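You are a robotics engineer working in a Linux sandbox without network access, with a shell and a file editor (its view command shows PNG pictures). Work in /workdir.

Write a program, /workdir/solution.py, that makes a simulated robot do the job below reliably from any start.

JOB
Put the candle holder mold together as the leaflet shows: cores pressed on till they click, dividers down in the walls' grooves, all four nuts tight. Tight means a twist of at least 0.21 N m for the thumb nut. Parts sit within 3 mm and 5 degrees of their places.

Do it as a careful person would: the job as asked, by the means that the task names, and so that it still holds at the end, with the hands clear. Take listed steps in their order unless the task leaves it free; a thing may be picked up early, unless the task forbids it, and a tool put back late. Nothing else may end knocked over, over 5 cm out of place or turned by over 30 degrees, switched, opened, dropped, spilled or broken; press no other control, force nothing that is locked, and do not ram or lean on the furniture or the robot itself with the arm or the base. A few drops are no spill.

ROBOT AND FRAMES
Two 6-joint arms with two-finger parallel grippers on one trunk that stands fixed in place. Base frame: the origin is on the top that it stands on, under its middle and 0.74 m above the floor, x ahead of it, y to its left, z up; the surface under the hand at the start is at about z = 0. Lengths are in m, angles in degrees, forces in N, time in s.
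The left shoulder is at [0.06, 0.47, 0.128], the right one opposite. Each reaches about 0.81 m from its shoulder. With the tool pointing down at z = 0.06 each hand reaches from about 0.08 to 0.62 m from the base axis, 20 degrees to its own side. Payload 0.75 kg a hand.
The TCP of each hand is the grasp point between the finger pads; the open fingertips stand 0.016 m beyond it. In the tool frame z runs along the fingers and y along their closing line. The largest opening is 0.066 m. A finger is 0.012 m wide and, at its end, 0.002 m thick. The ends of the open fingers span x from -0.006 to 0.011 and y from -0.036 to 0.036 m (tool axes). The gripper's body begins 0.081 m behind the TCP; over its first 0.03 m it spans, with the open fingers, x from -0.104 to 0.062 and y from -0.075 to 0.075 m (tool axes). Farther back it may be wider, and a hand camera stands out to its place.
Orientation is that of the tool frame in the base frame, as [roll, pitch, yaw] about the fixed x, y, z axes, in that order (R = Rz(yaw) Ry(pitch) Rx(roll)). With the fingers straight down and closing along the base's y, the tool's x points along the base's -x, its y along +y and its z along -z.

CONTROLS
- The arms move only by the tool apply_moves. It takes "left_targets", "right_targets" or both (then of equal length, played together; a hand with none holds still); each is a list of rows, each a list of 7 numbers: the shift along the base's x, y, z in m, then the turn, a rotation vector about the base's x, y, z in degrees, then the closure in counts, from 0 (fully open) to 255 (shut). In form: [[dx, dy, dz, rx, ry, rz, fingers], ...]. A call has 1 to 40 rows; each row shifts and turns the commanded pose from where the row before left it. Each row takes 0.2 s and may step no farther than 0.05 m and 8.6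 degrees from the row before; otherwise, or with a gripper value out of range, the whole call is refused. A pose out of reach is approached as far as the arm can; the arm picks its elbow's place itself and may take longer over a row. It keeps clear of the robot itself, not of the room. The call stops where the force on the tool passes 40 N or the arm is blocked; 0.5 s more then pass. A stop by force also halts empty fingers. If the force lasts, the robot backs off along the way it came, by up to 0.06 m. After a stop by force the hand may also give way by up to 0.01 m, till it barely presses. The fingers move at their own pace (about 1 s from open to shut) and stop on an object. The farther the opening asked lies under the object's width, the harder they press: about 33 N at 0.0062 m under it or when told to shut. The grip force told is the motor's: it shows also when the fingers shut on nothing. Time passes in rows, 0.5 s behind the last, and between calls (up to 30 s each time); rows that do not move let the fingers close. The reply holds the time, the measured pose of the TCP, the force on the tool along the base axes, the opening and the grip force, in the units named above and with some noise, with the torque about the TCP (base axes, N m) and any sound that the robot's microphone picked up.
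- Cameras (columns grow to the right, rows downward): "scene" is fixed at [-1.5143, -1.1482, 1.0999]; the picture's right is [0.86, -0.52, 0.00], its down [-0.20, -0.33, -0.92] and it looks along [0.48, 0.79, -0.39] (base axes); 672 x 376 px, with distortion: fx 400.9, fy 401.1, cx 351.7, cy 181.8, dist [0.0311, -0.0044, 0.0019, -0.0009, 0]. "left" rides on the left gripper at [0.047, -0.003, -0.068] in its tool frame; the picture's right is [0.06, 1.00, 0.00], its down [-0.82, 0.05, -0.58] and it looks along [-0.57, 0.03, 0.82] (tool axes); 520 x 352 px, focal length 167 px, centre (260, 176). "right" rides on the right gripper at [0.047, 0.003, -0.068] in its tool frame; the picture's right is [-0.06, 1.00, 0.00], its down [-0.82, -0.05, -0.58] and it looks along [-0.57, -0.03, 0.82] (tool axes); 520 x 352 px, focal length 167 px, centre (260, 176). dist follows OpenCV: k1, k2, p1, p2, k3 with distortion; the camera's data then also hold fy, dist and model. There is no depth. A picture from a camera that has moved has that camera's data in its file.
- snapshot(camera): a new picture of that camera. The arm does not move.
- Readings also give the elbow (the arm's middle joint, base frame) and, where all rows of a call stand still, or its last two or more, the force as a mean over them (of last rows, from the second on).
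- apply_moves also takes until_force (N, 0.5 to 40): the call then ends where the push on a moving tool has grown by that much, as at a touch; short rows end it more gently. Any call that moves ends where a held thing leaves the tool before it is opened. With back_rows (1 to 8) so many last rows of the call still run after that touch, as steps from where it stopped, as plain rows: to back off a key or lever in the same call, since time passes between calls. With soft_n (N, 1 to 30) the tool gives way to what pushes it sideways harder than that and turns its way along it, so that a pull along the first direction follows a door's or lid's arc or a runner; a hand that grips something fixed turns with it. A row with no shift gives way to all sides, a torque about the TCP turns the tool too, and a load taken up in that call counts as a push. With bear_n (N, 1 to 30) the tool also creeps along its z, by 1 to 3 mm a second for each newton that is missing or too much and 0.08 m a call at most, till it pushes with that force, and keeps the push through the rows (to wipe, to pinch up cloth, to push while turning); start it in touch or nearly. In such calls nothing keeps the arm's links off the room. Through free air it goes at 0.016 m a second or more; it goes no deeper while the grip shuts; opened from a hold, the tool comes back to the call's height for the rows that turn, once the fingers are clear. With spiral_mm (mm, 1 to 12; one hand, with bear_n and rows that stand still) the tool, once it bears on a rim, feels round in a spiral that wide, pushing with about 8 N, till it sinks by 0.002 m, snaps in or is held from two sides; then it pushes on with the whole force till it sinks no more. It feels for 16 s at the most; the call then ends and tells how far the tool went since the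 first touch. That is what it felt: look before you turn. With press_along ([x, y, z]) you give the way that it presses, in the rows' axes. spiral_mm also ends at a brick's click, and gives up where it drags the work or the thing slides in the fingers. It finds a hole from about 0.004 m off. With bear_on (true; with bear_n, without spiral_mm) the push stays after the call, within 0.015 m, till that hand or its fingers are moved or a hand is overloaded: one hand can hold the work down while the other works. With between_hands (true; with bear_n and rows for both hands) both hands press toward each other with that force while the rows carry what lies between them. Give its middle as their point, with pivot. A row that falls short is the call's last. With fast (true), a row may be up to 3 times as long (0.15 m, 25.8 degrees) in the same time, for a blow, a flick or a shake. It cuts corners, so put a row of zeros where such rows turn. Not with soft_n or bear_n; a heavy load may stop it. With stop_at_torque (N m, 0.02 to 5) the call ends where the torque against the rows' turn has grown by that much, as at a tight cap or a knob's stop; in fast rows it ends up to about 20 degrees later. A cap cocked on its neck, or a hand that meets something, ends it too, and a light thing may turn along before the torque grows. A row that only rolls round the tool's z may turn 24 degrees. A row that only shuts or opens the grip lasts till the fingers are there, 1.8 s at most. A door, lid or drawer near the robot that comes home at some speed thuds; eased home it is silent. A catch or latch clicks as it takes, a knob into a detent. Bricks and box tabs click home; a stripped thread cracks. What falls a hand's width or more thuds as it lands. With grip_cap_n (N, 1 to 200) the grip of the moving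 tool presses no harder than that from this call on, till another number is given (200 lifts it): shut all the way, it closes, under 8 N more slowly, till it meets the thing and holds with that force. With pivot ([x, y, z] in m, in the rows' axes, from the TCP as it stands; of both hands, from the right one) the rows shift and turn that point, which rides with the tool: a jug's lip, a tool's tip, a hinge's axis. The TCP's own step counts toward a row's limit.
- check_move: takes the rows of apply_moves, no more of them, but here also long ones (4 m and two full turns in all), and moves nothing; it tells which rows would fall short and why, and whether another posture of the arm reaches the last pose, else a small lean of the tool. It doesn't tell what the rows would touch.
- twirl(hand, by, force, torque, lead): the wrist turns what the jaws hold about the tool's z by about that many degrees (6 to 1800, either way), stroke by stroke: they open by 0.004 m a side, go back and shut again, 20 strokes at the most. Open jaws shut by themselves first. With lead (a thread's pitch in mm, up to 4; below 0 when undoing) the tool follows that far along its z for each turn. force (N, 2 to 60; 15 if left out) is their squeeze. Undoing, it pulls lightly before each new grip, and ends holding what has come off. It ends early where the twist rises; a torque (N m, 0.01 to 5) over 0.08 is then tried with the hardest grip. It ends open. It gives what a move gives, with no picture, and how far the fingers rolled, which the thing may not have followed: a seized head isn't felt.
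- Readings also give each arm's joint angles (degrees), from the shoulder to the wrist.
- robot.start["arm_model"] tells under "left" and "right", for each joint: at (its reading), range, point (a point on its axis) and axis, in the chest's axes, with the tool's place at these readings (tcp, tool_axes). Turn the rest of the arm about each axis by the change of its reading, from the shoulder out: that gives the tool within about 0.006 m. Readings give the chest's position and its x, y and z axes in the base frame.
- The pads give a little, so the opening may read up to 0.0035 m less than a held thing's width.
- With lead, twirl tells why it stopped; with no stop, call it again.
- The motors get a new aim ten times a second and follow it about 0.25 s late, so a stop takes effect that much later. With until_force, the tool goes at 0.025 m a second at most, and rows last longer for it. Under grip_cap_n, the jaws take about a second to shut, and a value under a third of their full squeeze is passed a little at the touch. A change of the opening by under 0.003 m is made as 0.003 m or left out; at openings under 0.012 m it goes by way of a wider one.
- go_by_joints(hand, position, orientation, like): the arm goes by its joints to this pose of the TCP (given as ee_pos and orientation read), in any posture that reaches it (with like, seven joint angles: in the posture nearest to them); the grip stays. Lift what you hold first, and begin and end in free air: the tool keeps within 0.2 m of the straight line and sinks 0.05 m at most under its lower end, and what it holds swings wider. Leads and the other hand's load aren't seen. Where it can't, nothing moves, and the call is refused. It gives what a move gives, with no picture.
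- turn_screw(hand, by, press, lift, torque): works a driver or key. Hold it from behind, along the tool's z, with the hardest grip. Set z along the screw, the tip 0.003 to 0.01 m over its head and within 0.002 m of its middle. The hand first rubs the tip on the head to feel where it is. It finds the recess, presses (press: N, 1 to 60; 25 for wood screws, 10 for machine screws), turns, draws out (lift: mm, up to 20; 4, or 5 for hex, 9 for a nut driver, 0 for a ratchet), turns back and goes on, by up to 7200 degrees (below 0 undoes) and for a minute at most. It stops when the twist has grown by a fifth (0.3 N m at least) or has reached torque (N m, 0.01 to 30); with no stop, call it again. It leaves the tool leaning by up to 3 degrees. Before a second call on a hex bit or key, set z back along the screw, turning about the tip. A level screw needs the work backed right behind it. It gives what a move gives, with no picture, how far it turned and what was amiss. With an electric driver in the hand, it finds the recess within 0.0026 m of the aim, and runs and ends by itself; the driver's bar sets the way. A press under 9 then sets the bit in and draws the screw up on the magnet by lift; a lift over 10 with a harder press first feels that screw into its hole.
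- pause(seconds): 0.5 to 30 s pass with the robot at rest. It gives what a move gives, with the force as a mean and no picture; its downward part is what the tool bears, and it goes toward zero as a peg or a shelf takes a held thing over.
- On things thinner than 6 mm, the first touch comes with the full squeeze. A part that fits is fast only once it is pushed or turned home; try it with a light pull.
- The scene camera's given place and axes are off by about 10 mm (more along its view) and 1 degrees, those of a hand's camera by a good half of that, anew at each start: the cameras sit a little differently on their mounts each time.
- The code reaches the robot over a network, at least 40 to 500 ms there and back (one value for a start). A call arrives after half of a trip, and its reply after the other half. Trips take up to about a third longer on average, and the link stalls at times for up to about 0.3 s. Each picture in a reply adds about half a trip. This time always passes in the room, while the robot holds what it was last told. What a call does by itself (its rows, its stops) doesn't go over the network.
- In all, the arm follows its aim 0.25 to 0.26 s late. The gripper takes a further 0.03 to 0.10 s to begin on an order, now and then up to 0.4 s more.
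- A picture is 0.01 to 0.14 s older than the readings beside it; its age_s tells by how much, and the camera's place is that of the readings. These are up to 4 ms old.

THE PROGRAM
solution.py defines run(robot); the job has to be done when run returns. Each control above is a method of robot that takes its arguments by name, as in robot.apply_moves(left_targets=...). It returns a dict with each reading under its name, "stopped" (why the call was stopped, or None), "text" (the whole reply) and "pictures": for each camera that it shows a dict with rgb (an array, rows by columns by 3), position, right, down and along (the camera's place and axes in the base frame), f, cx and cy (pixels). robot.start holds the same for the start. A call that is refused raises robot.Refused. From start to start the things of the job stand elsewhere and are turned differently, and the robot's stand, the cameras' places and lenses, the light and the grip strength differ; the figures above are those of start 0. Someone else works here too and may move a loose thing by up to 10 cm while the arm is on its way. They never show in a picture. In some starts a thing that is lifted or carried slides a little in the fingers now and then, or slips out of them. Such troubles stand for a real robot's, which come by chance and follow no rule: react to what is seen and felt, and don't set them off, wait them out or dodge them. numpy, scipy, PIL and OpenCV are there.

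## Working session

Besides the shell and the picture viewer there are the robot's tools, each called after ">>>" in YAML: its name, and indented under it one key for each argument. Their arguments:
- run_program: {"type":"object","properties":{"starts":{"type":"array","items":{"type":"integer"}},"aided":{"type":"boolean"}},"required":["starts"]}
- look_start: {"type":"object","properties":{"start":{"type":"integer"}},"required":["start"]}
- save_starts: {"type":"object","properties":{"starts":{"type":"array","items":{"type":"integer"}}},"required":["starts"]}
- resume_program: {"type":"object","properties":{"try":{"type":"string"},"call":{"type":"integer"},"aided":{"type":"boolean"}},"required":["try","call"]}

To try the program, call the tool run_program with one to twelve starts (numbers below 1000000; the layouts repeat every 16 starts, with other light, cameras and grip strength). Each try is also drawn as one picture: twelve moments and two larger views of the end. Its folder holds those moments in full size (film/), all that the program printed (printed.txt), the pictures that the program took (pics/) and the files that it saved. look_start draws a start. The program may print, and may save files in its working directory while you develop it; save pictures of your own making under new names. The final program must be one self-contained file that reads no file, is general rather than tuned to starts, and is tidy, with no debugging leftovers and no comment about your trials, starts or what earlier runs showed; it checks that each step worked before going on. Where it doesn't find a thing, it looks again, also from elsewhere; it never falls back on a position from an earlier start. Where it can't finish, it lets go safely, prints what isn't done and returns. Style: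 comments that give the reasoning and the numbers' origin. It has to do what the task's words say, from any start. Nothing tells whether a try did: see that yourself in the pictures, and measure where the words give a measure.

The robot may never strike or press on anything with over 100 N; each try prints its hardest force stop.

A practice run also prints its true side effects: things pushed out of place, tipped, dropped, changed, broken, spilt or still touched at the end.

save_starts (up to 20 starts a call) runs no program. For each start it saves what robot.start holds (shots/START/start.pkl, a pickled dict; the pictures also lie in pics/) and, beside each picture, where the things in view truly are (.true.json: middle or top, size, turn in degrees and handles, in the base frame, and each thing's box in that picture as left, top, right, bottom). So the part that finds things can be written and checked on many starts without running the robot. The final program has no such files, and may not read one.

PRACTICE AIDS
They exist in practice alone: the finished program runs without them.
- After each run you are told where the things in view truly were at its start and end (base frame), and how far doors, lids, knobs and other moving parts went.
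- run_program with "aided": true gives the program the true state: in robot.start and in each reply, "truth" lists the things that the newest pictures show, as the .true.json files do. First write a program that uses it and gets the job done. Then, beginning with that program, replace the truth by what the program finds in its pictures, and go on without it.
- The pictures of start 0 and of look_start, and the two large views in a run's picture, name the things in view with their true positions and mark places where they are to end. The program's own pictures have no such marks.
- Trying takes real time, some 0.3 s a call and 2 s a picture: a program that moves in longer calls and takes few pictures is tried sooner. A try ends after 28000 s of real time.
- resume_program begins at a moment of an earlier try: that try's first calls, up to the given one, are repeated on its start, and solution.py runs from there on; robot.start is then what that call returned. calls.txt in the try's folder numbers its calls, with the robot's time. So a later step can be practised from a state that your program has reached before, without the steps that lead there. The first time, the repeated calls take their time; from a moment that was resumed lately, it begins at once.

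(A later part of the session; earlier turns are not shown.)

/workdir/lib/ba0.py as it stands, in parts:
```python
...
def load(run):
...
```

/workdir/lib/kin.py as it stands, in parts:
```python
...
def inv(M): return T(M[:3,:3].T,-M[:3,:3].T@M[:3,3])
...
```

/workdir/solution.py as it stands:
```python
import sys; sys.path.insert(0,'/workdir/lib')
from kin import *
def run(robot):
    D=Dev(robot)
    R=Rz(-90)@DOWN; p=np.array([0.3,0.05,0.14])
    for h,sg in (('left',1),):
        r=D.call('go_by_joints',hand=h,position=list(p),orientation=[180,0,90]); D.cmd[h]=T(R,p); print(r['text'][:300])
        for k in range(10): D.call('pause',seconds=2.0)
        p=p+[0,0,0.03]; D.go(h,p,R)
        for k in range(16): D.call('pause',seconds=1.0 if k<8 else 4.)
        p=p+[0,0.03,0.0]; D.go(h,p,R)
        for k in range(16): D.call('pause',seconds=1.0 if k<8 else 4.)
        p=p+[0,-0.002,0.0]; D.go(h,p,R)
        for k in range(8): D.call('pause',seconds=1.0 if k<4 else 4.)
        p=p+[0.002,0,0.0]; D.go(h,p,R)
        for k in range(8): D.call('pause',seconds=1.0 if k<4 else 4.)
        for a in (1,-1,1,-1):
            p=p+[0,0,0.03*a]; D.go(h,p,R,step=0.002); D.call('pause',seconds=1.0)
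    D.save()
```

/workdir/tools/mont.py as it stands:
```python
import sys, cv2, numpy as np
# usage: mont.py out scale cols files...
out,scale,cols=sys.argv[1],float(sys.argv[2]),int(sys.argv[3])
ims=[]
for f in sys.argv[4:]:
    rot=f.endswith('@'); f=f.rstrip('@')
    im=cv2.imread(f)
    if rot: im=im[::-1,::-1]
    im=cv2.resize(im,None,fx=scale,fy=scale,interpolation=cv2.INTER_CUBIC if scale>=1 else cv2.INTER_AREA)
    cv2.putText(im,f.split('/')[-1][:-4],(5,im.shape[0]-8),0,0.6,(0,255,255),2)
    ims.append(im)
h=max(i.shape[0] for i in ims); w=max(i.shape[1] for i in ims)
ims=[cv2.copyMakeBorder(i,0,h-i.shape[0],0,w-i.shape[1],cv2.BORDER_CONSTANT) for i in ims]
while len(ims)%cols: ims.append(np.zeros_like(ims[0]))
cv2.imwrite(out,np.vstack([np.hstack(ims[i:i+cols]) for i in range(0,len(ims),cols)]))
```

View /workdir/start0/pics/000_scene.png

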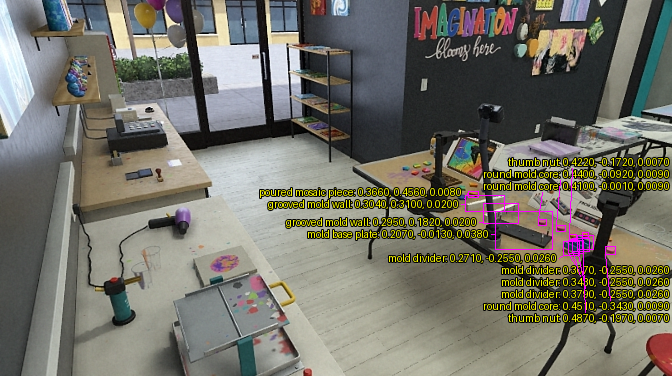

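```bash
cd /workdir; python tools/mont.py tmp/a.png 1.5 2 runs/003_start5/pics/009_left.png@ runs/003_start5/pics/014_left.png@ runs/003_start5/pics/019_left.png@ runs/003_start5/pics/024_left.png@ runs/003_start5/pics/029_right.png@ runs/003_start5/pics/031_right.png@
```

```text
(no output)
```

View /workdir/tmp/a.png

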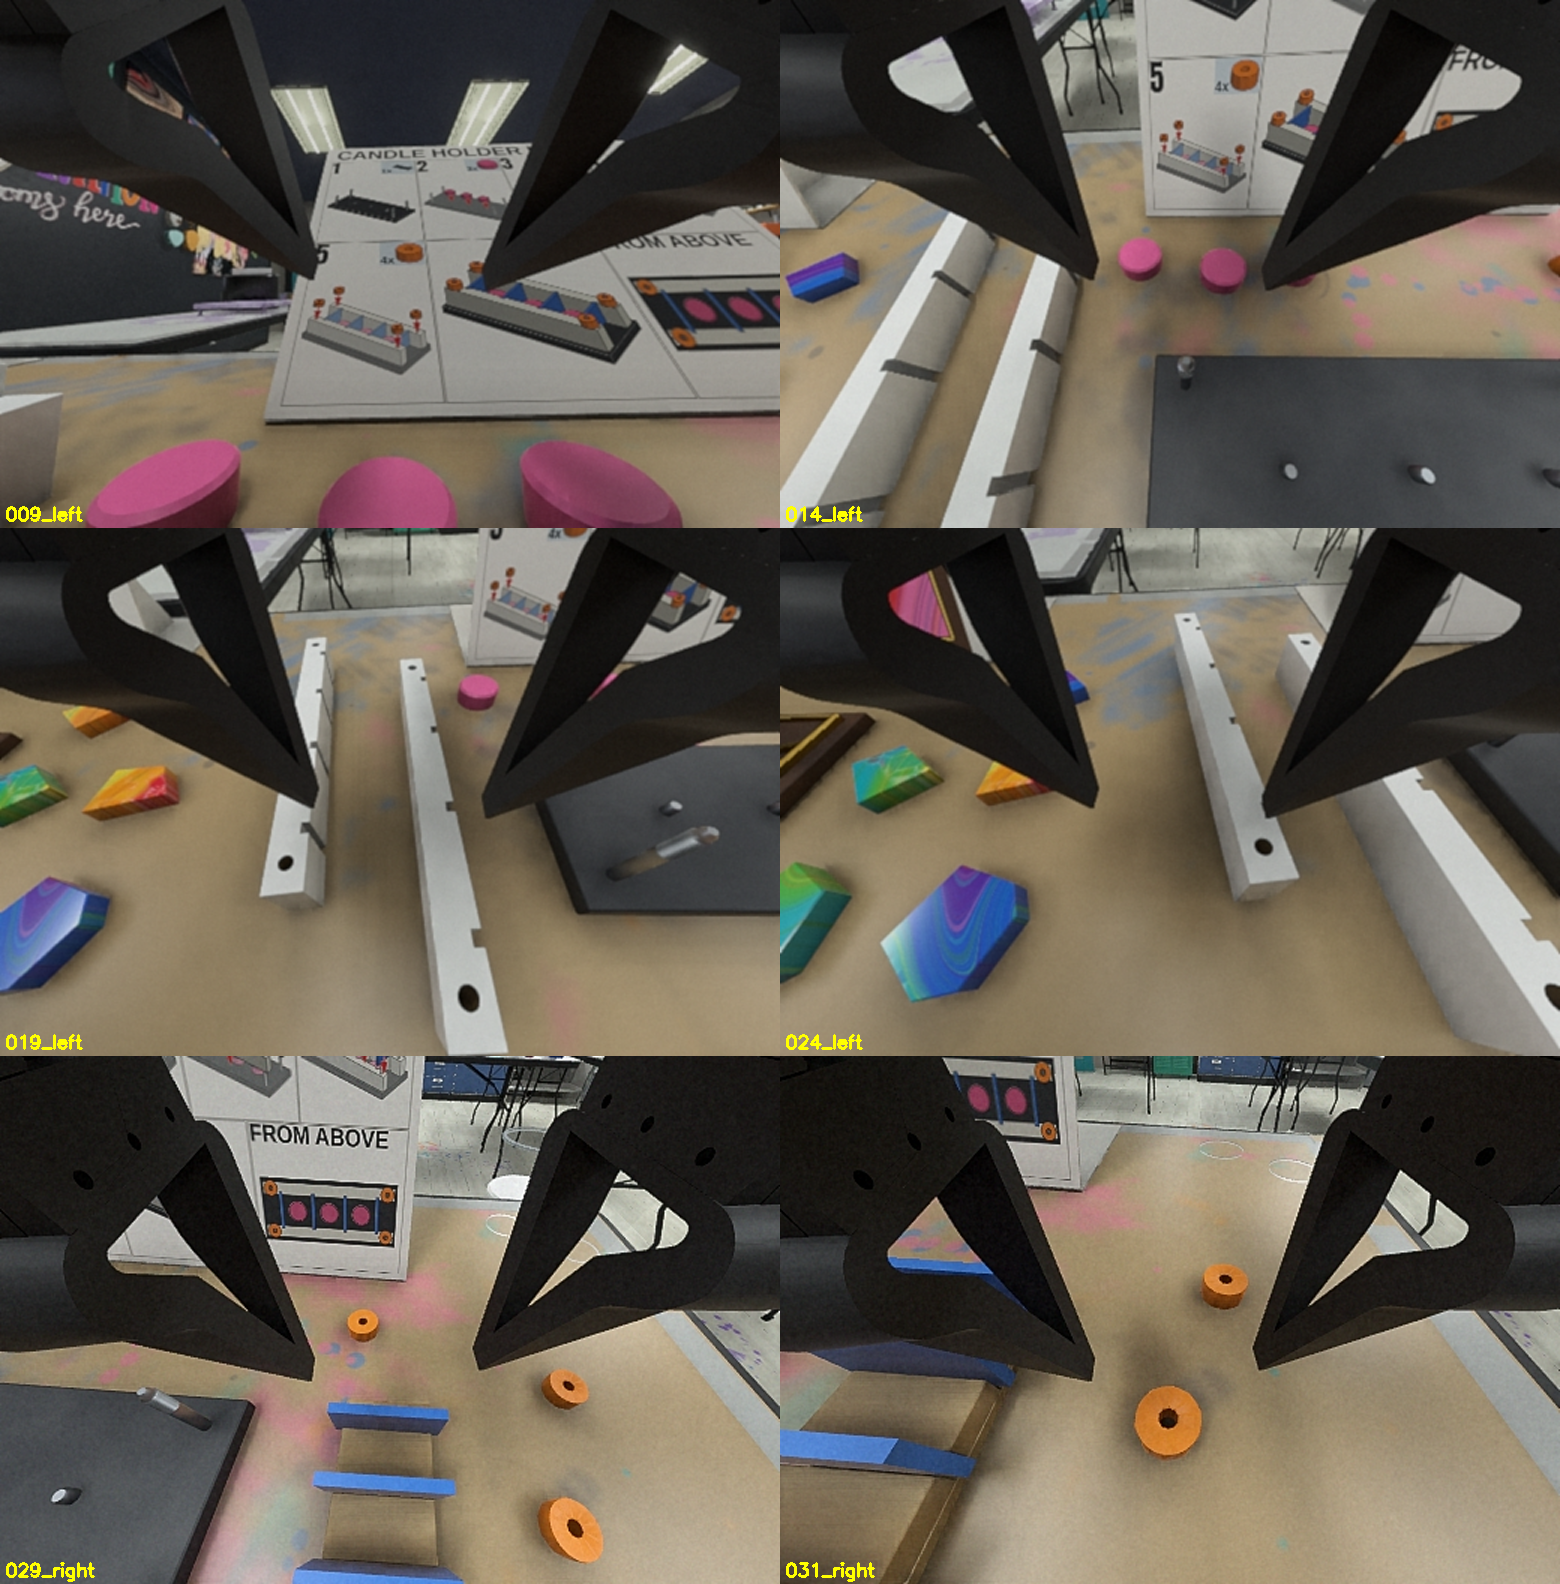

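```bash
cd /workdir
python - <<'EOF'
import pickle,sys
sys.path.insert(0,'lib')
from kin import *
log=pickle.load(open('runs/004_start12/log.pkl','rb'))
r=log[0][2]
print({k:(v if k not in('pictures','truth','arm_model','text') else '...') for k,v in r.items()})
print(r['text'][:1500])
for n,kw,r in log[1:5]:
    print(n,{k:(v if k not in('pictures','truth','arm_model') else '...') for k,v in r.items()})
    for c,p in r.get('pictures',{}).items(): print({k:v for k,v in p.items() if k!='rgb'})
print(log[0][2]['arm_model']['left'])
EOF
head -20 runs/006_start12/calls.txt; ls -la --time-style=full-iso runs/006_start12 | head
```

```text
{'stopped': None, 'text': '...', 'time_s': 0.0, 'left_ee_pos': [0.3951, 0.4697, 0.2548], 'left_orientation': [179.9, -1.1, 179.9], 'left_force': [0.7, -0.4, 0.1], 'left_ft_torque': [0.02, -0.02, 0.02], 'left_gripper_width': 0.066, 'left_grasp_force': 0.1, 'left_joint angles': [0.1, -3.7, 0.0, 89.2, -0.1, 95.6, 0.0], 'left_elbow': [0.1, 0.4701, 0.4308], 'right_ee_pos': [0.3367, -0.3041, 0.262], 'right_orientation': [-179.4, -0.8, -179.8], 'right_force': [-0.2, 0.6, 0.7], 'right_ft_torque': [-0.01, -0.02, -0.01], 'right_gripper_width': 0.066, 'right_grasp_force': 0.0, 'right_joint angles': [31.0, -6.1, 0.0, 90.5, 0.0, 96.6, 30.7], 'right_elbow': [0.084, -0.4559, 0.433], 'chest position': [-0.0, -0.0001, 0.1281], 'chest axes': [[1.0, 0.0, 0.0], [0.0, 1.0, 0.0], [0.0, 0.0, 1.0]], 'truth': '...', 'pictures': '...', 'arm_model': '...'}
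time_s: 0.0
left_ee_pos: [0.3951, 0.4697, 0.2548]
left_orientation: [179.9, -1.1, 179.9]
left_force: [0.7, -0.4, 0.1]
left_ft_torque: [0.02, -0.02, 0.02]
left_gripper_width: 0.066
left_grasp_force: 0.1
left_joint angles: [0.1, -3.7, 0.0, 89.2, -0.1, 95.6, 0.0]
left_elbow: [0.1, 0.4701, 0.4308]
right_ee_pos: [0.3367, -0.3041, 0.262]
right_orientation: [-179.4, -0.8, -179.8]
right_force: [-0.2, 0.6, 0.7]
right_ft_torque: [-0.01, -0.02, -0.01]
right_gripper_width: 0.066
right_grasp_force: 0.0
right_joint angles: [31.0, -6.1, 0.0, 90.5, 0.0, 96.6, 30.7]
right_elbow: [0.084, -0.4559, 0.433]
chest position: [-0.0, -0.0001, 0.1281]
chest axes: [[1.0, 0.0, 0.0], [0.0, 1.0, 0.0], [0.0, 0.0, 1.0]]
apply_moves {'stopped': None, 'text': "time_s: 1.8\nleft_ee_pos: [0.2532, 0.4002, 0.2537]\nleft_orientation: [179.9, 0.2, 179.8]\nleft_force: [1.8, 0.4, 2.0]\nleft_ft_torque: [-0.04, -0.05, -0.03]\nleft_gripper_width: 0.066\nleft_grasp_force: 0.1\nleft_joint angles: [20.1, -29.0, 0.0, 112.4, -0.2, 96.4, 19.8]\nleft_elbow: [-0.0271, 0.5019, 0.4191]\nright_ee_pos: [0.3367, -0.3041, 0.262]\nright_orientation: [-179.4, -0.8, -179.8]\nright_force: [0.3, -0.2, -0.3]\nright_ft_torque: [0.0, -0.01, 0.04]\nright_gripper_width: 0.066\nright_grasp_force: 0.1\nright_joint angles: [31.0, -6.1, 0.0, 90.5, 0.0, 96.6, 30.7]\nright_elbow: [0.084, -0.4559, 0.433]\nleft joints allow a turn about the tool's z of: [190.0, -150.0]\nchest position: [-0.0, -0.0001, 0.1281]\nchest axes: [[1.0, 0.0, 0.0], [0.0, 1.0, 0.0], [0.0, 0.0, 1.0]]", 'time_s': 1.8, 'left_ee_pos': [0.2532, 0.4002, 0.2537], 'left_orientation': [179.9, 0.2, 179.8], 'left_force': [1.8, 0.4, 2.0], 'left_ft_torque': [-0.04, -0.05, -0.03], 'left_gripper_width': 0.066, 'left_grasp_force': 0.1, 'left_joint angles': [20.1, -29.0, 0.0, 112.4, -0.2, 96.4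, 19.8], 'left_elbow': [-0.0271, 0.5019, 0.4191], 'right_ee_pos': [0.3367, -0.3041, 0.262], 'right_orientation': [-179.4, -0.8, -179.8], 'right_force': [0.3, -0.2, -0.3], 'right_ft_torque': [0.0, -0.01, 0.04], 'right_gripper_width': 0.066, 'right_grasp_force': 0.1, 'right_joint angles': [31.0, -6.1, 0.0, 90.5, 0.0, 96.6, 30.7], 'right_elbow': [0.084, -0.4559, 0.433], "left joints allow a turn about the tool's z of": [190.0, -150.0], 'chest position': [-0.0, -0.0001, 0.1281], 'chest axes': [[1.0, 0.0, 0.0], [0.0, 1.0, 0.0], [0.0, 0.0, 1.0]], 'truth': '...', 'pictures': '...'}
apply_moves {'stopped': None, 'text': "time_s: 3.4\nleft_ee_pos: [0.2527, 0.4003, 0.2533]\nleft_orientation: [179.8, 0.1, 179.9]\nleft_force: [1.5, -0.3, 1.0]\nleft_ft_torque: [-0.02, -0.01, -0.01]\nleft_gripper_width: 0.066\nleft_grasp_force: 0.1\nleft_joint angles: [20.1, -29.0, 0.0, 112.6, -0.2, 96.4, 19.9]\nleft_elbow: [-0.028, 0.5019, 0.4189]\nright_ee_pos: [0.2517, -0.3978, 0.2529]\nright_orientation: [179.8, 0.1, -179.9]\nright_force: [1.3, 1.0, 1.7]\nright_ft_torque: [0.04, -0.03, -0.04]\nright_gripper_width: 0.066\nright_grasp_force: 0.1\nright_joint angles: [20.5, -29.0, 0.0, 112.7, 0.1, 96.3, 20.4]\nright_elbow: [-0.0281, -0.5031, 0.419]\nright joints allow a turn about the tool's z of: [150.0, -190.0]\nchest position: [-0.0, -0.0001, 0.1281]\nchest axes: [[1.0, 0.0, 0.0], [0.0, 1.0, 0.0], [0.0, 0.0, 1.0]]", 'time_s': 3.4, 'left_ee_pos': [0.2527, 0.4003, 0.2533], 'left_orientation': [179.8, 0.1, 179.9], 'left_force': [1.5, -0.3, 1.0], 'left_ft_torque': [-0.02, -0.01, -0.01], 'left_gripper_width': 0.066, 'left_grasp_force': 0.1, 'left_joint angles': [20.1, -29.0, 0.0, 112.6, -0.2, 96.4, 19.9], 'left_elbow': [-0.028, 0.5019, 0.4189], 'right_ee_pos': [0.2517, -0.3978, 0.2529], 'right_orientation':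 [179.8, 0.1, -179.9], 'right_force': [1.3, 1.0, 1.7], 'right_ft_torque': [0.04, -0.03, -0.04], 'right_gripper_width': 0.066, 'right_grasp_force': 0.1, 'right_joint angles': [20.5, -29.0, 0.0, 112.7, 0.1, 96.3, 20.4], 'right_elbow': [-0.0281, -0.5031, 0.419], "right joints allow a turn about the tool's z of": [150.0, -190.0], 'chest position': [-0.0, -0.0001, 0.1281], 'chest axes': [[1.0, 0.0, 0.0], [0.0, 1.0, 0.0], [0.0, 0.0, 1.0]], 'truth': '...', 'pictures': '...'}
apply_moves {'stopped': None, 'text': "time_s: 8.2\nleft_ee_pos: [0.2792, 0.2977, 0.2359]\nleft_orientation: [174.9, 15.3, 29.6]\nleft_force: [-1.4, 1.3, -1.6]\nleft_mean force: [-1.45, 1.28, -1.54]\nleft_ft_torque: [0.02, -0.05, 0.03]\nleft_gripper_width: 0.066\nleft_grasp_force: 0.1\nleft_joint angles: [27.1, -13.6, 0.0, 104.7, 15.5, 92.9, -122.4]\nleft_elbow: [0.0491, 0.476, 0.4338]\nright_ee_pos: [0.2506, -0.3985, 0.2522]\nright_orientation: [179.8, -0.1, -179.9]\nright_force: [1.5, 1.2, -0.3]\nright_mean force: [0.94, 0.8, 0.72]\nright_ft_torque: [-0.02, 0.0, -0.05]\nright_gripper_width: 0.066\nright_grasp_force: 0.1\nright_joint angles: [20.4, -29.2, 0.0, 112.9, 0.2, 96.4, 20.3]\nright_elbow: [-0.0281, -0.5031, 0.419]\nleft joints allow a turn about the tool's z of: [50.0, -290.0]\nchest position: [-0.0, -0.0001, 0.1281]\nchest axes: [[1.0, 0.0, 0.0], [0.0, 1.0, 0.0], [0.0, 0.0, 1.0]]", 'time_s': 8.2, 'left_ee_pos': [0.2792, 0.2977, 0.2359], 'left_orientation': [174.9, 15.3, 29.6], 'left_force': [-1.4, 1.3, -1.6], 'left_mean force': [-1.45, 1.28, -1.54], 'left_ft_torque': [0.02, -0.05, 0.03], 'left_gripper_width': 0.066, 'left_grasp_force': 0.1, 'left_joint angles': [27.1, -13.6, 0.0, 104.7, 15.5, 92.9, -122.4], 'left_elbow': [0.0491, 0.476, 0.4338], 'right_ee_pos': [0.2506, -0.3985, 0.2522], 'right_orientation':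 [179.8, -0.1, -179.9], 'right_force': [1.5, 1.2, -0.3], 'right_mean force': [0.94, 0.8, 0.72], 'right_ft_torque': [-0.02, 0.0, -0.05], 'right_gripper_width': 0.066, 'right_grasp_force': 0.1, 'right_joint angles': [20.4, -29.2, 0.0, 112.9, 0.2, 96.4, 20.3], 'right_elbow': [-0.0281, -0.5031, 0.419], "left joints allow a turn about the tool's z of": [50.0, -290.0], 'chest position': [-0.0, -0.0001, 0.1281], 'chest axes': [[1.0, 0.0, 0.0], [0.0, 1.0, 0.0], [0.0, 0.0, 1.0]], 'truth': '...', 'pictures': '...'}
snapshot {'stopped': None, 'text': 'taken', 'taken': '', 'truth': '...', 'pictures': '...'}
{'position': array([0.3304, 0.3359, 0.2891]), 'right': array([ 0.5622, -0.8241,  0.0693]), 'down': array([-0.5531, -0.3124,  0.7722]), 'along': array([-0.6148, -0.4724, -0.6315]), 'f': 166.9, 'cx': 260.0, 'cy': 176.0, 'age_s': 0.088}
{'at': [0.14, -3.7, 0.0, 89.24, -0.15, 95.61, -0.02], 'range': [[-175.0, 175.0], [-104.0, 70.0], [0.0, 0.0], [2.0, 178.0], [-175.0, 175.0], [-105.0, 126.0], [-175.0, 175.0]], 'point': [[0.06, 0.47, -0.048], [0.06, 0.47, 0.0], [0.06, 0.47, 0.0], [0.1001, 0.4699, 0.3033], [0.2995, 0.4694, 0.3188], [0.3992, 0.4692, 0.3265], [0.3971, 0.4695, 0.2218]], 'axis': [[0.0, 0.0, -1.0], [0.0024, 1.0, 0.0], [0.0, 0.0, 0.0], [0.0024, 1.0, 0.0], [-0.997, 0.0024, -0.0777], [0.0022, 1.0, 0.0026], [0.0202, -0.0026, 0.9998]], 'slides': [False, False, False, False, False, False, False], 'tcp': [0.3952, 0.4697, 0.1268], 'tool_axes': [[-0.9998, 0.0016, 0.0194], [0.0017, 1.0, 0.0026], [-0.0194, 0.0026, -0.9998]]}
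1 2.0 s go_by_joints
2 4.5 s pause
3 7.1 s pause
4 9.7 s pause
5 12.3 s pause
6 14.9 s pause
7 17.4 s pause
8 20.0 s pause
9 22.6 s pause
10 25.2 s pause
11 27.8 s pause
12 28.6 s apply_moves
13 30.2 s pause
14 31.8 s pause
15 33.3 s pause
16 34.9 s pause
17 36.5 s pause
18 38.1 s pause
19 39.6 s pause
20 41.2 s pause
total 3376
drwxr-xr-x 4 agent agent    4096 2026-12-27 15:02:33.709404170 +0000 .
drwxr-xr-x 9 agent agent    4096 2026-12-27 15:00:47.193408953 +0000 ..
-rw-r--r-- 1 agent agent    1211 1970-01-01 00:00:00.000000000 +0000 calls.txt
drwxr-xr-x 2 agent agent    4096 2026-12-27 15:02:33.697404170 +0000 film
-rw-r--r-- 1 agent agent 1258587 1970-01-01 00:00:00.000000000 +0000 film.png
-rw-r--r-- 1 agent agent 2163976 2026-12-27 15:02:23.401202936 +0000 log.pkl
drwxr-xr-x 2 agent agent    4096 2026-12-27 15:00:47.696114918 +0000 pics
-rw-r--r-- 1 agent agent     301 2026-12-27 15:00:49.571845540 +0000 printed.txt
-rw-r--r-- 1 agent agent     913 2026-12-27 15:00:47.200764098 +0000 solution.py
```

```bash
mkdir -p /workdir/src && cd /workdir/src && cat > a_geometry.py <<'EOF'
"""Assemble the candle holder mold: three cores, two walls, four dividers, four nuts.

The arms read their own pose several degrees wrong, so the program first calibrates
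joint offsets and hand cameras against the plate and the parts.  Every grasp and every
fit is then aimed by fitting the parts' edges in a fresh picture, and is checked by
sight and by feel before the next one begins.  Lengths are in m, angles in radians.
"""
import math

import cv2
import numpy as np

DEG = math.pi / 180
UP = np.array([0.0, 0.0, 1.0])
TOOL_DOWN = np.diag([-1.0, 1.0, -1.0])


class Trouble(Exception):
    """A step went wrong; the caller looks again and tries anew."""


# --------------------------------------------------------------------------- poses

def turn(vector):
    return cv2.Rodrigues(np.asarray(vector, float))[0]


def turn_vector(rotation):
    return cv2.Rodrigues(np.ascontiguousarray(rotation))[0].ravel()


def frame(rotation=np.eye(3), position=(0, 0, 0)):
    pose = np.eye(4)
    pose[:3, :3], pose[:3, 3] = rotation, position
    return pose


def upright(x, y, z=0.0, yaw=0.0):
    return frame(turn(yaw * UP), (x, y, z))


def raised(pose, height):
    return upright(0, 0, height) @ pose


def inverse(pose):
    return frame(pose[:3, :3].T, -pose[:3, :3].T @ pose[:3, 3])


def carry(pose, points):
    return np.asarray(points) @ pose[:3, :3].T + pose[:3, 3]


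def nudge(pose, step):
    """The pose shifted by step[:3] and turned by step[3:], both in its own axes."""
    return pose @ frame(turn(step[3:]), step[:3])


def step_between(start, end):
    change = inverse(start) @ end
    return np.r_[change[:3, 3], turn_vector(change[:3, :3])]


def adjoint(pose):
    """Maps a small step in the pose's own axes to the same motion in its parent's."""
    rotation, matrix = pose[:3, :3], np.zeros((6, 6))
    matrix[:3, :3] = matrix[3:, 3:] = rotation
    matrix[:3, 3:] = np.cross(pose[:3, 3], rotation.T).T
    return matrix


def spread(shift, lift, tilt, yaw):
    """Covariance of a pose from its standard deviations."""
    return np.diag(np.square([shift, shift, lift, tilt, tilt, yaw]))


def yaw_of(pose):
    return math.atan2(pose[1, 0], pose[0, 0])


def tilt_of(pose):
    return math.acos(min(1.0, abs(pose[2, 2])))


def wrap(angle):
    return (angle + math.pi) % (2 * math.pi) - math.pi


def gap(a, b):
    """Level distance between two poses."""
    return math.hypot(*(a[:2, 3] - b[:2, 3]))


# ---------------------------------------------------------------------- kinematics

# Link lengths and joint ranges as robot.start["arm_model"] gives them.
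UPPER_ARM = np.array([0.0596, 0.0, 0.3])
FOREARM, HAND = 0.3, 0.1997
JOINT_LOW = np.array([-175, -104, 2, -175, -105, -175]) * DEG
JOINT_HIGH = np.array([175, 70, 178, 175, 126, 175]) * DEG


class Chain:
    """Kinematics of one arm; the two differ only in the sense of their z joints."""

    def __init__(self, side):
        self.sense = 1 if side == "right" else -1
        self.shoulder = np.array([0.06, -0.47 * self.sense, 0.128])

    def forward(self, joints):
        """The tool's pose, and each joint's motion as a small step about the base."""
        roll, pitch = self.sense * UP, np.array([0.0, 1.0, 0.0])
        links = ((roll, 0 * UP), (pitch, UPPER_ARM), (pitch, FOREARM * UP),
                 (roll, 0 * UP), (pitch, 0 * UP), (roll, HAND * UP))
        point, rotation, points, axes = self.shoulder, np.eye(3), [], []
        for (axis, link), angle in zip(links, joints):
            points.append(point)
            axes.append(rotation @ axis)
            rotation = rotation @ turn(axis * angle)
            point = point + rotation @ link
        return frame(rotation, point), np.c_[np.cross(points, axes), axes].T

    def wrist(self, pose):
        return pose[:3, 3] - HAND * pose[:3, 2] - self.shoulder

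    def joints_for(self, pose):
        """Elbow-up joint angles for a tool pose (the stretched arm if it is too far)."""
        wrist = self.wrist(pose)
        azimuth, out = math.atan2(wrist[1], wrist[0]), math.hypot(wrist[0], wrist[1])
        upper, crook = math.hypot(*UPPER_ARM), math.atan2(UPPER_ARM[0], UPPER_ARM[2])
        cosine = (wrist @ wrist - upper ** 2 - FOREARM ** 2) / (2 * upper * FOREARM)
        bend = math.acos(max(-1.0, min(1.0, cosine)))
        lift = math.atan2(out, wrist[2]) - math.atan2(FOREARM * math.sin(bend),
                                                      upper + FOREARM * math.cos(bend))
        rest = (turn(azimuth * UP) @ turn([0, lift + bend, 0])).T @ pose[:3, :3]
        return np.array([self.sense * azimuth, lift - crook, bend + crook,
                         self.sense * math.atan2(rest[1, 2], rest[0, 2]),
                         math.acos(max(-1.0, min(1.0, rest[2, 2]))),
                         self.sense * math.atan2(rest[2, 1], -rest[2, 0])])
EOF
cat > b_parts.py <<'EOF'


# --------------------------------------------------------------------------- parts

# Sizes measured from hand camera pictures.  A part's frame lies in the middle of its
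# underside with x along its length; a wall's grooves face its +y.
SIZE = {"plate": (0.290, 0.124, 0.015), "core": (0.040, 0.040, 0.018),
        "wall": (0.280, 0.022, 0.040), "divider": (0.0713, 0.006, 0.040),
        "nut": (0.028, 0.028, 0.014)}
COUNT = {"plate": 1, "core": 3, "wall": 2, "divider": 4, "nut": 4}
ROUND = ("core", "nut")
PLATE_TOP = SIZE["plate"][2]
PIN_X, PIN_RADIUS, PIN_TOP = (-0.069, 0.0, 0.069), 0.003, 0.0245
STUD_X, STUD_Y, STUD_RADIUS, STUD_TOP = 0.124, 0.0435, 0.004, 0.075
GROOVE_X, GROOVE_WIDTH, GROOVE_DEPTH = (-0.1035, -0.0345, 0.0345, 0.1035), 0.0066, 0.0035
HOLE_RADIUS = 0.0042
CORE_CHAMFER = 0.001
RACK_FLOOR = 0.006

# Colour weights whose sum falls from a part to whatever lies around it, scaled so that
# a fall of 1 per pixel is the faintest that still counts as an edge.
BRIGHT = np.array([1, 1, 1]) / 3
CONTRAST = {"plate": -BRIGHT / 10, "pin": BRIGHT / 8, "finger": -BRIGHT / 6,
            "core": np.array([1, -2, 1]) / 16, "nut": np.array([1, 0, -1]) / 10,
            "wall": np.array([0, 0.3, 0.7]) / 8, "divider": np.array([-1, 0, 1]) / 12,
            "top": BRIGHT / 7}


def line(start, end, outward, count, contrast):
    """Samples of a straight edge: rows of point, tangent, outward way, colour weights."""
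    start, along = np.array(start, float), np.subtract(end, start)
    points = start + (np.arange(count)[:, None] + 0.5) / count * along
    rest = np.r_[along / np.linalg.norm(along), outward, CONTRAST[contrast]]
    return np.c_[points, np.tile(rest, (count, 1))]


def ring(centre, radius, count, contrast, hole=False):
    angles = np.arange(count) * 2 * math.pi / count
    radial = np.c_[np.cos(angles), np.sin(angles), np.zeros(count)]
    return np.c_[centre + radius * radial, np.cross(UP, radial), -radial if hole else radial,
                 np.tile(CONTRAST[contrast], (count, 1))]


def facing(edges, eye):
    """Which edges border a side face that is turned toward the eye."""
    return np.sum((eye - edges[:, :3]) * edges[:, 6:9], axis=1) > 0


def box_rim(kind, z, counts, contrast):
    x, y = SIZE[kind][0] / 2, SIZE[kind][1] / 2
    return np.concatenate(
        [line((-x, s * y, z), (x, s * y, z), (0, s, 0), counts[0], contrast) for s in (-1, 1)]
        + [line((s * x, -y, z), (s * x, y, z), (s, 0, 0), counts[1], contrast) for s in (-1, 1)])


def outline(top, foot, eye):
    """A prism's outline: the top rim on the far side, the foot rim on the near side."""
    return np.r_[top[~facing(top, eye)], foot[facing(foot, eye)]]


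def plate_edges(eye):
    rims = [box_rim("plate", z, (48, 20), "plate") for z in (PLATE_TOP, 0)]
    pins = [ring((x, 0, PIN_TOP), PIN_RADIUS, 8, "pin") for x in PIN_X]
    return np.concatenate([outline(*rims, eye)] + pins)


def core_edges(eye):
    radius, height = SIZE["core"][0] / 2, SIZE["core"][2]
    top = ring((0, 0, height), radius - CORE_CHAMFER, 48, "core")
    return outline(top, ring((0, 0, 0), radius, 48, "core"), eye)


def nut_edges(eye):
    radius, height = SIZE["nut"][0] / 2, SIZE["nut"][2]
    rims = [ring((0, 0, z), radius, 32, "nut") for z in (height, 0)]
    return np.r_[outline(*rims, eye), ring((0, 0, height), HOLE_RADIUS, 16, "nut", hole=True)]


def wall_edges(_eye):
    """The top face only: it is the brightest thing around, and shows holes and grooves."""
    side, height, half = SIZE["wall"][1] / 2, SIZE["wall"][2], GROOVE_WIDTH / 2
    rim = box_rim("wall", height, (56, 5), "wall")
    cut = (rim[:, 1] > side - 1e-6) & (np.abs(rim[:, :1] - GROOVE_X).min(axis=1) < half + 0.001)
    edges = [rim[~cut]]
    edges += [ring((s * STUD_X, 0, height), HOLE_RADIUS, 12, "wall", hole=True) for s in (-1, 1)]
    floor = side - GROOVE_DEPTH
    for x in GROOVE_X:
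        edges.append(line((x - half / 2, floor, height), (x + half / 2, floor, height),
                          (0, 1, 0), 2, "wall"))
        edges += [line((x + s * half, floor + 0.001, height), (x + s * half, side - 0.0005, height),
                       (-s, 0, 0), 3, "wall") for s in (-1, 1)]
    return np.concatenate(edges)


def divider_edges(eye):
    """The outline without its foot, which the rack or the walls hide."""
    x, y, height = SIZE["divider"][0] / 2, SIZE["divider"][1] / 2, SIZE["divider"][2]
    rim = box_rim("divider", height, (24, 3), "divider")
    near = facing(rim, eye)
    rim[near, 9:] = CONTRAST["top"]
    edges = [rim]
    for sx in (-1, 1):
        for sy in (-1, 1):
            end_seen, side_seen = sx * eye[0] > x, sy * eye[1] > y
            if end_seen != side_seen:
                edges.append(line((sx * x, sy * y, height), (sx * x, sy * y, height / 2),
                                  (0, sy, 0) if end_seen else (sx, 0, 0), 5, "divider"))
    return np.concatenate(edges)


EDGES = {"plate": plate_edges, "core": core_edges, "nut": nut_edges, "wall": wall_edges,
         "divider": divider_edges}


class Part:
    def __init__(self, kind, pose):
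        self.kind, self.pose = kind, pose
        self.size = np.array(SIZE[kind])

    def edges(self, eye):
        return EDGES[self.kind](eye)

    def solids(self):
        """Boxes (pose of the middle, half sizes) that the part fills."""
        boxes = [(self.pose @ upright(0, 0, self.size[2] / 2), self.size / 2)]
        if self.kind == "plate":
            half = np.array([STUD_RADIUS, STUD_RADIUS, STUD_TOP / 2])
            boxes += [(self.pose @ upright(i * STUD_X, j * STUD_Y, STUD_TOP / 2), half)
                      for i in (-1, 1) for j in (-1, 1)]
        return boxes


# The fingers in the tool frame, measured from the hand cameras' own pictures.
FULL_OPENING, TIP_Z, TIP_X = 0.066, 0.016, (-0.00114, 0.00843)


def finger_edges(opening):
    edges = []
    for s in (-1, 1):
        inner, outer = np.array([TIP_X[0], s * opening / 2, TIP_Z]), np.array(
            [TIP_X[1], s * (opening / 2 + 0.00235), TIP_Z])
        up_inner, up_outer = np.array([-0.366, s * 0.103, -1]), np.array([0.204, s * 0.429, -1])
        edges += [line(inner + 0.003 * up_inner, inner + 0.05 * up_inner, (0, -s, 0), 24, "finger"),
                  line(outer + 0.003 * up_outer, outer + 0.028 * up_outer, (0, s, 0), 14, "finger"),
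                  line(inner + [0.002, 0, 0], inner + [0.007, 0, 0], (0, -s, 0), 5, "finger")]
    return np.concatenate(edges)


def finger_outline(opening, s):
    """A polygon that covers one finger as the hand's camera sees it."""
    corners = np.array([(-0.0232, 0.006, -0.044), (-0.0012, 0, 0.016), (0.0084, 0, 0.016),
                        (0.0084, 0.0024, 0.016), (0.0175, 0.0196, -0.024), (0.0175, 0.2, -0.024),
                        (-0.02, 0.2, -0.07), (-0.03, 0.008, -0.07)])
    return (corners + [0, opening / 2, 0]) * [1, s, 1]
EOF
cat > c_vision.py <<'EOF'


# -------------------------------------------------------------------------- vision

TABLE_COLOUR = np.array([170.0, 150.0, 116.0])   # pictures are balanced to this paper colour
EDGE_NOISE = 0.4                                  # px
EDGE_BIAS = 0.18                                  # px; blur spreads light toward the dark side


class View:
    """One hand camera picture with the pose that the robot reported for it."""

    def __init__(self, arm, picture, opening):
        self.arm, self.opening, self.raw = arm, opening, picture["rgb"]
        self.focal = picture["f"]
        self.centre = np.array([picture["cx"], picture["cy"]]) - 0.5   # pixels count from their middle
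        axes = np.array([picture["right"], picture["down"], picture["along"]]).T
        self.reported = frame(turn(turn_vector(axes)), picture["position"])
        self.update()

    def update(self):
        """Work out the true poses and the fingers' mask from the arm's present calibration."""
        arm = self.arm
        self.joints = arm.joints_for(arm.reading_behind(self.reported))
        self.tool, self.motions = arm.forward(self.joints + arm.offsets)
        self.camera = self.tool @ arm.mount
        mask = np.zeros(self.raw.shape[:2], np.uint8)
        for s in (-1, 1):
            corners = self.project(carry(inverse(arm.mount), finger_outline(self.opening, s)))
            cv2.fillPoly(mask, [np.round(corners).astype(np.int32)], 1)
        self.fingers = cv2.dilate(mask, np.ones((2 * arm.mask_margin + 1,) * 2, np.uint8))

    def colours(self, pixels):
        """Balanced colours at an array of fractional pixel positions."""
        pixels = np.float32(pixels).reshape(len(pixels), -1, 2)
        values = cv2.remap(np.float32(self.raw), pixels, None, cv2.INTER_LINEAR,
                           borderMode=cv2.BORDER_REPLICATE)
        return values * self.arm.balance

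    def project(self, points):
        return points[:, :2] / np.maximum(points[:, 2:], 1e-3) * self.focal + self.centre

    def shows(self, pixels, behind_fingers=False):
        height, width = self.fingers.shape
        column, row = np.moveaxis(np.round(np.clip(pixels, -1, 1e4)).astype(int), -1, 0)
        inside = (column >= 1) & (column < width - 1) & (row >= 1) & (row < height - 1)
        if behind_fingers:
            return inside
        return inside & (self.fingers[row * inside, column * inside] == 0)

    def hidden(self, points, solids):
        """Which points (camera axes) lie behind one of the solids, grown by 1 mm."""
        hidden = np.zeros(len(points), bool)
        for pose, half in solids:
            local = inverse(pose) @ self.camera
            rays = points @ local[:3, :3].T + 1e-12
            ends = (np.array([-1, 1])[:, None, None] * (half + 0.001) - local[:3, 3]) / rays
            enter, leave = ends.min(axis=0).max(axis=1), ends.max(axis=0).min(axis=1)
            hidden |= (enter < leave) & (enter < 0.985) & (leave > 0)
        return hidden


class Sighting:
    """Where a model's edges truly run in a view, sought across each edge within `reach` px."""

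    def __init__(self, view, edges, local, reach, solids=(), on_fingers=False):
        self.view = view
        points = carry(local, edges[:, :3])
        pixels = view.project(points)
        tangent, outward = (view.project(points + 1e-4 * edges[:, i:i + 3] @ local[:3, :3].T) - pixels
                            for i in (3, 6))
        normals = tangent[:, ::-1] * [1, -1] / (np.linalg.norm(tangent, axis=1)[:, None] + 1e-12)
        normals *= np.sign(np.sum(normals * outward, axis=1))[:, None]
        seen = (points[:, 2] > 0.02) & view.shows(pixels, on_fingers) & ~view.hidden(points, solids)
        self.expected = int(seen.sum())
        edges, pixels, normals = edges[seen], pixels[seen], normals[seen]
        found, offsets = self.search(edges[:, 9:], pixels, normals, reach, on_fingers)
        self.points, self.normals = edges[found, :3], normals[found]
        self.pixels = (pixels + offsets[:, None] * normals)[found]

    def search(self, weights, pixels, normals, reach, on_fingers):
        if not len(pixels):
            return np.zeros(0, bool), np.zeros(0)
        steps = np.arange(-reach - 1.5, reach + 1.6, 0.5)
        path = pixels[:, None] + steps[:, None] * normals[:, None]
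        colours = self.view.colours(path)
        profile = np.sum(colours * weights[:, None], axis=2)
        clear = self.view.shows(path, on_fingers)
        fall = (profile[:, :-4] - profile[:, 4:]) / 2 * (clear[:, :-4] & clear[:, 4:])
        steps, rows = steps[2:-2], np.arange(len(pixels))
        # The strongest peak wins, with a mild preference for one near the expected place.
        peaks = (fall[:, 1:-1] >= fall[:, :-2]) & (fall[:, 1:-1] > fall[:, 2:])
        best = 1 + np.argmax(peaks * fall[:, 1:-1] / (1 + (steps[1:-1] / reach) ** 2), axis=1)
        before, top, after = (fall[rows, best + i] for i in (-1, 0, 1))
        found = peaks[rows, best - 1] & (top > 1) & (before > 0) & (after > 0)
        offsets = steps[best] + 0.25 * (before - after) / np.minimum(before - 2 * top + after, -1e-6)
        inner, outer = (colours[rows, best + i].mean(axis=1) + 1 for i in (0, 4))
        return found, offsets - EDGE_BIAS * np.tanh(2 * np.log(inner / outer))

    def misses(self, local):
        """Distances (px) from the model's edges to those found, and their slopes for a step of it."""
        points, normals = carry(local, self.points), self.normals
        depth = np.maximum(points[:, 2:], 1e-3)
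        misses = np.sum((self.view.project(points) - self.pixels) * normals, axis=1)
        slope = np.c_[normals, -np.sum(normals * points[:, :2], axis=1)[:, None] / depth]
        slope = slope * self.view.focal / depth @ local[:3, :3]
        return misses, np.c_[slope, np.cross(self.points, slope)]


def edge_weights(misses, scale):
    return 1 / (scale * (1 + (misses / (2 * scale)) ** 2)) ** 2


class Fit:
    """The pose of a part that best explains its edges in some views, given a first guess."""

    def __init__(self, part, views, guess, covariance, reaches, solids=()):
        prior, pose = np.linalg.inv(covariance), guess
        for reach in reaches:
            sightings = []
            for view in views:
                local = inverse(view.camera) @ pose
                sightings.append(Sighting(view, part.edges(inverse(local)[:3, 3]), local, reach, solids))
            for round_ in range(1, 6):
                scale = max(EDGE_NOISE, reach / round_ ** 2)
                information, pull, self.matched = prior.copy(), prior @ step_between(guess, pose), 0
                for sighting in sightings:
                    misses, slopes = sighting.misses(inverse(sighting.view.camera) @ pose)
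                    weighted = slopes.T * edge_weights(misses, scale)
                    information += weighted @ slopes
                    pull += weighted @ misses
                    self.matched += int(np.sum(np.abs(misses) < 0.9))
                pose = nudge(pose, -np.linalg.solve(information, pull))
        self.pose, self.covariance = pose, np.linalg.inv(information)
        self.expected = sum(sighting.expected for sighting in sightings)
        self.share = self.matched / max(self.expected, 1)

    def good(self, least=14, share=0.6):
        return self.matched >= least and self.share >= share


def camera_doubt(view, pose, shift, angle):
    """What doubt about the camera's pose means for the pose of a thing that it sees."""
    lever = adjoint(inverse(pose) @ view.camera)
    return lever @ spread(shift, shift, angle, angle) @ lever.T


def colour_mask(view, kind):
    """Pixels with a kind's colour; the limits lie between the parts' and the paint spots'."""
    red, green, blue = np.moveaxis(cv2.blur(view.raw, (2, 2)) * view.arm.balance + 1, -1, 0)
    grey = (blue > 0.86 * red) & (blue < 1.35 * red) & (np.abs(red + blue - 2 * green) < 0.2 * green)
    if kind == "core":
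        return (red > 1.55 * green) & (blue > 1.05 * green) & (red > 60)
    if kind == "nut":
        return (red > 1.3 * green) & (blue < 0.58 * green) & (red > 80)
    if kind == "divider":
        return (red < 0.8 * green) & (blue > 1.25 * green) & (blue > 60)
    if kind == "wall":
        return grey & (green > 185)
    if kind == "plate":
        return (blue > 0.86 * red) & (red < 1.3 * green) & (blue < 1.4 * green) & (green < 105)
    return grey


# The map of the table: all that either arm can reach, in 2 mm cells (rows along x).
CELL, MAP_CORNER, MAP_SHAPE = 0.002, np.array([-0.06, -0.66]), (400, 660)


def from_above(views, kind, height, doubt=1.0):
    """Evidence (-1..1, 0 where unseen) that a kind's colour lies in each cell at this height.

    Only what truly lies at that height falls on the same cell in every view, so a view
    that speaks against a cell counts `doubt` times as much as one that speaks for it."""
    cells = np.moveaxis(np.indices(MAP_SHAPE), 0, -1).reshape(-1, 2) * CELL + MAP_CORNER
    points = np.c_[cells, np.full(len(cells), height)]
    votes, weights = np.zeros(len(cells)), np.zeros(len(cells))
    for view in views:
        local = carry(inverse(view.camera), points)
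        pixels, distance = view.project(local), np.linalg.norm(local, axis=1)
        steep = (view.camera[2, 3] - height) / distance
        seen = (local[:, 2] > 0.02) & (steep > 0.35) & view.shows(pixels)
        column, row = np.round(pixels[seen]).astype(int).T
        weight = steep[seen] / distance[seen]
        votes[seen] += weight * np.where(colour_mask(view, kind)[row, column], 1, -doubt)
        weights[seen] += weight
    return np.float32(np.clip(votes / (weights + 1e-9), -1, 1).reshape(MAP_SHAPE))


def stencil(size, yaw, round_):
    """Weights that score 1 where evidence fills a part's top and is absent just around it."""
    band = 0.008
    radius = int(math.hypot(size[0] / 2 + band, size[1] / 2 + band) / CELL) + 1
    x, y = np.mgrid[-radius:radius + 1, -radius:radius + 1] * CELL
    along, across = x * math.cos(yaw) + y * math.sin(yaw), y * math.cos(yaw) - x * math.sin(yaw)
    outside = (np.hypot(x, y) - size[0] / 2 if round_ else
               np.maximum(np.abs(along) - size[0] / 2, np.abs(across) - size[1] / 2))
    inner, around = outside <= 0, (outside > 0.001) & (outside <= band)
    return np.float32(inner / inner.sum() - around / around.sum()) / 2


def best_matches(evidence, size, round_, count, least=0.3):
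    """The places (x, y, yaw) where a top face of this size fits the evidence best."""
    yaws = [0.0] if round_ else np.arange(0, 180, 3) * DEG
    score, best_yaw = np.full(MAP_SHAPE, -1, np.float32), np.zeros(MAP_SHAPE)
    for yaw in yaws:
        layer = cv2.filter2D(evidence, -1, stencil(size, yaw, round_), borderType=cv2.BORDER_CONSTANT)
        best_yaw[layer > score] = yaw
        score = np.maximum(score, layer)
    matches = []
    while len(matches) < count and score.max() > least:
        cell = np.unravel_index(np.argmax(score), MAP_SHAPE)
        matches.append((*(np.array(cell) * CELL + MAP_CORNER), best_yaw[cell]))
        blot = (cell[::-1], (max(size[1], 0.03) * 1.6 / CELL, size[0] * 1.6 / CELL), -best_yaw[cell] / DEG)
        cv2.ellipse(score, tuple(np.float64(item).tolist() for item in blot), -1, -1)
    return matches


def face_grooves(wall, views):
    """Turn the wall's frame so that +y is the side whose top edge has the dark notches."""
    inset = SIZE["wall"][1] / 2 - GROOVE_DEPTH / 2
    darker = []
    for view in views:
        for x in GROOVE_X:
            spots = [(x + dx, s * inset, SIZE["wall"][2]) for s in (1, -1) for dx in (0, -0.01, 0.01)]
            local = carry(inverse(view.camera) @ wall.pose, spots)
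            pixels = view.project(local)
            if view.shows(pixels).all() and local[0, 2] > 0.02:
                light = view.colours(pixels).mean(axis=(1, 2)).reshape(2, 3)
                notch = light[:, 1:].mean(axis=1) - light[:, 0]
                darker.append((notch[0] - notch[1]) / local[0, 2])
    if sum(darker) < 0:
        wall.pose = wall.pose @ upright(0, 0, 0, math.pi)


def detect(kind, views, solids=(), floor=0.0):
    """All parts of a kind that stand upright on `floor` in these views, the surest first."""
    evidence = from_above(views, kind, floor + SIZE[kind][2], 1 if kind == "plate" else 3)
    found = []
    for x, y, yaw in best_matches(evidence, SIZE[kind], kind in ROUND, COUNT[kind] + 3):
        part = Part(kind, upright(x, y, floor, yaw))
        covariance = spread(0.01, 0.002, 0.2 * DEG, 3 * DEG)
        fit = Fit(part, views, part.pose, covariance, (5, 3, 2), solids)
        if fit.good(share=0.55) and all(gap(fit.pose, other.pose) > 0.015 for _, other in found):
            part.pose = fit.pose
            if kind == "wall":
                face_grooves(part, views)
            found.append((fit.share, part))
    return [part for _, part in sorted(found, key=lambda item: -item[0])]


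# --------------------------------------------------------------------- calibration

# Expected sizes of the joints' offsets, and of a camera's shift and turn on its mount.
OFFSET_SPREAD = np.array([1.0, 0.4, 0.4, 2.5, 2.5, 2.5]) * DEG
MOUNT_SPREAD = np.r_[[0.006] * 3, [0.7 * DEG] * 3]


def adjust(arms, sightings, parts, reach):
    """Least squares over both arms' joint offsets and camera mounts and the parts' places.

    `sightings` pairs each Sighting with its part, or with None for the hand's own fingers."""
    level = [0, 1, 5]   # a standing part can only shift in x and y and turn about z
    first = {thing: 12 * i for i, thing in enumerate(arms)}
    first.update({part: 12 * len(arms) + 3 * i for i, part in enumerate(parts)})
    spreads = np.r_[np.tile(np.r_[OFFSET_SPREAD, MOUNT_SPREAD], len(arms)),
                    np.tile([0.02, 0.02, 0.2], len(parts))]
    for round_ in range(1, 6):
        state = np.concatenate([np.r_[arm.offsets, step_between(arm.nominal_mount, arm.mount)]
                                for arm in arms] + [np.zeros(3 * len(parts))])
        information, pull = np.diag(spreads ** -2.0), state / spreads ** 2
        for sighting, part in sightings:
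            view, arm = sighting.view, sighting.view.arm
            tool, motions = arm.forward(view.joints + arm.offsets)
            local = inverse(tool @ arm.mount) @ part.pose if part else inverse(arm.mount)
            misses, slopes = sighting.misses(local)
            columns = np.zeros((len(misses), len(spreads)))
            columns[:, first[arm] + 6:first[arm] + 12] = -slopes @ adjoint(inverse(local))
            if part:
                columns[:, first[arm]:first[arm] + 6] = -slopes @ adjoint(inverse(part.pose)) @ motions
                columns[:, first[part]:first[part] + 3] = slopes[:, level]
            weighted = columns.T * edge_weights(misses, max(EDGE_NOISE, reach / round_ ** 2))
            information += weighted @ columns
            pull += weighted @ misses
        change = -np.linalg.solve(information, pull)
        for arm in arms:
            arm.offsets = arm.offsets + change[first[arm]:first[arm] + 6]
            arm.mount = nudge(arm.mount, change[first[arm] + 6:first[arm] + 12])
        for part in parts:
            part.pose = part.pose @ upright(*np.insert(change[first[part]:first[part] + 3], 2, 0))


def finger_sightings(views, reach):
    return [(Sighting(view, finger_edges(view.opening), inverse(view.arm.mount), reach, on_fingers=True),
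             None) for view in views]


def part_sighting(view, part, pose, reach, solids=()):
    local = inverse(view.camera) @ pose
    return Sighting(view, part.edges(inverse(local)[:3, 3]), local, reach, solids), part


def solids_of(parts, but=None):
    return [solid for part in parts if part is not but for solid in part.solids()]


def refine_calibration(arms, views, parts, reaches):
    for reach in reaches:
        sightings = finger_sightings(views, reach) + [
            part_sighting(view, part, part.pose, reach, solids_of(parts, but=part))
            for view in views for part in parts]
        adjust(arms, sightings, parts, reach)
        for view in views:
            view.update()
EOF
cat > /workdir/tools/build.sh <<'EOF'
#!/bin/sh
cd /workdir && cat src/[a-z]_*.py > lib/core.py
EOF
chmod +x /workdir/tools/build.sh; cd /workdir; sed -n 1,60p runs/004_start12/solution.py
```

```text
import sys; sys.path.insert(0,'/workdir/lib')
from kin import *
def run(robot):
    D=Dev(robot)
    pl=[t for t in robot.start['truth'] if 'plate' in t['name']][0]
    c=np.array(pl['centre']); c[2]=0
    rng=np.random.default_rng(1)
    park={'left':[0.25,0.40,0.25],'right':[0.25,-0.40,0.25]}
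    for h in park: D.go(h,park[h],DOWN)
    for h,sg in (('left',1),('right',-1)):
        yaws=np.linspace(-150,40,22)*sg
        for yaw in yaws:
            for k in range(2000):
                R=Rz(yaw)@Rx(rng.uniform(-12,12))@Ry(rng.uniform(-25,15))@DOWN
                p=np.array([rng.uniform(0.15,0.42),sg*rng.uniform(-0.08,0.3),rng.uniform(0.13,0.24)])
                if reach(h,p,R)>0.595 or np.hypot(p[0],p[1])<0.22: continue
                cam=p+R@[0.047,0,-0.068]; al=R@[-0.57,0,0.82]; dn=R@[-0.82,0,-0.58]; rt=R@[0,1,0]
                d=c-cam; u=167*(d@rt)/(d@al); v=167*(d@dn)/(d@al)
                if d@al>0 and abs(u)<110 and -130<v<-50: break
            else: print('none',h,yaw); continue
            r=D.go(h,p,R,hold=2); print(h,np.round(p,4),r[h+'_ee_pos'],r['stopped'],r[h+'_joint angles'],r[h+'_force'])
            D.snap(h)
        D.go(h,park[h],Rz(-50*sg)@DOWN)
    D.save()
```

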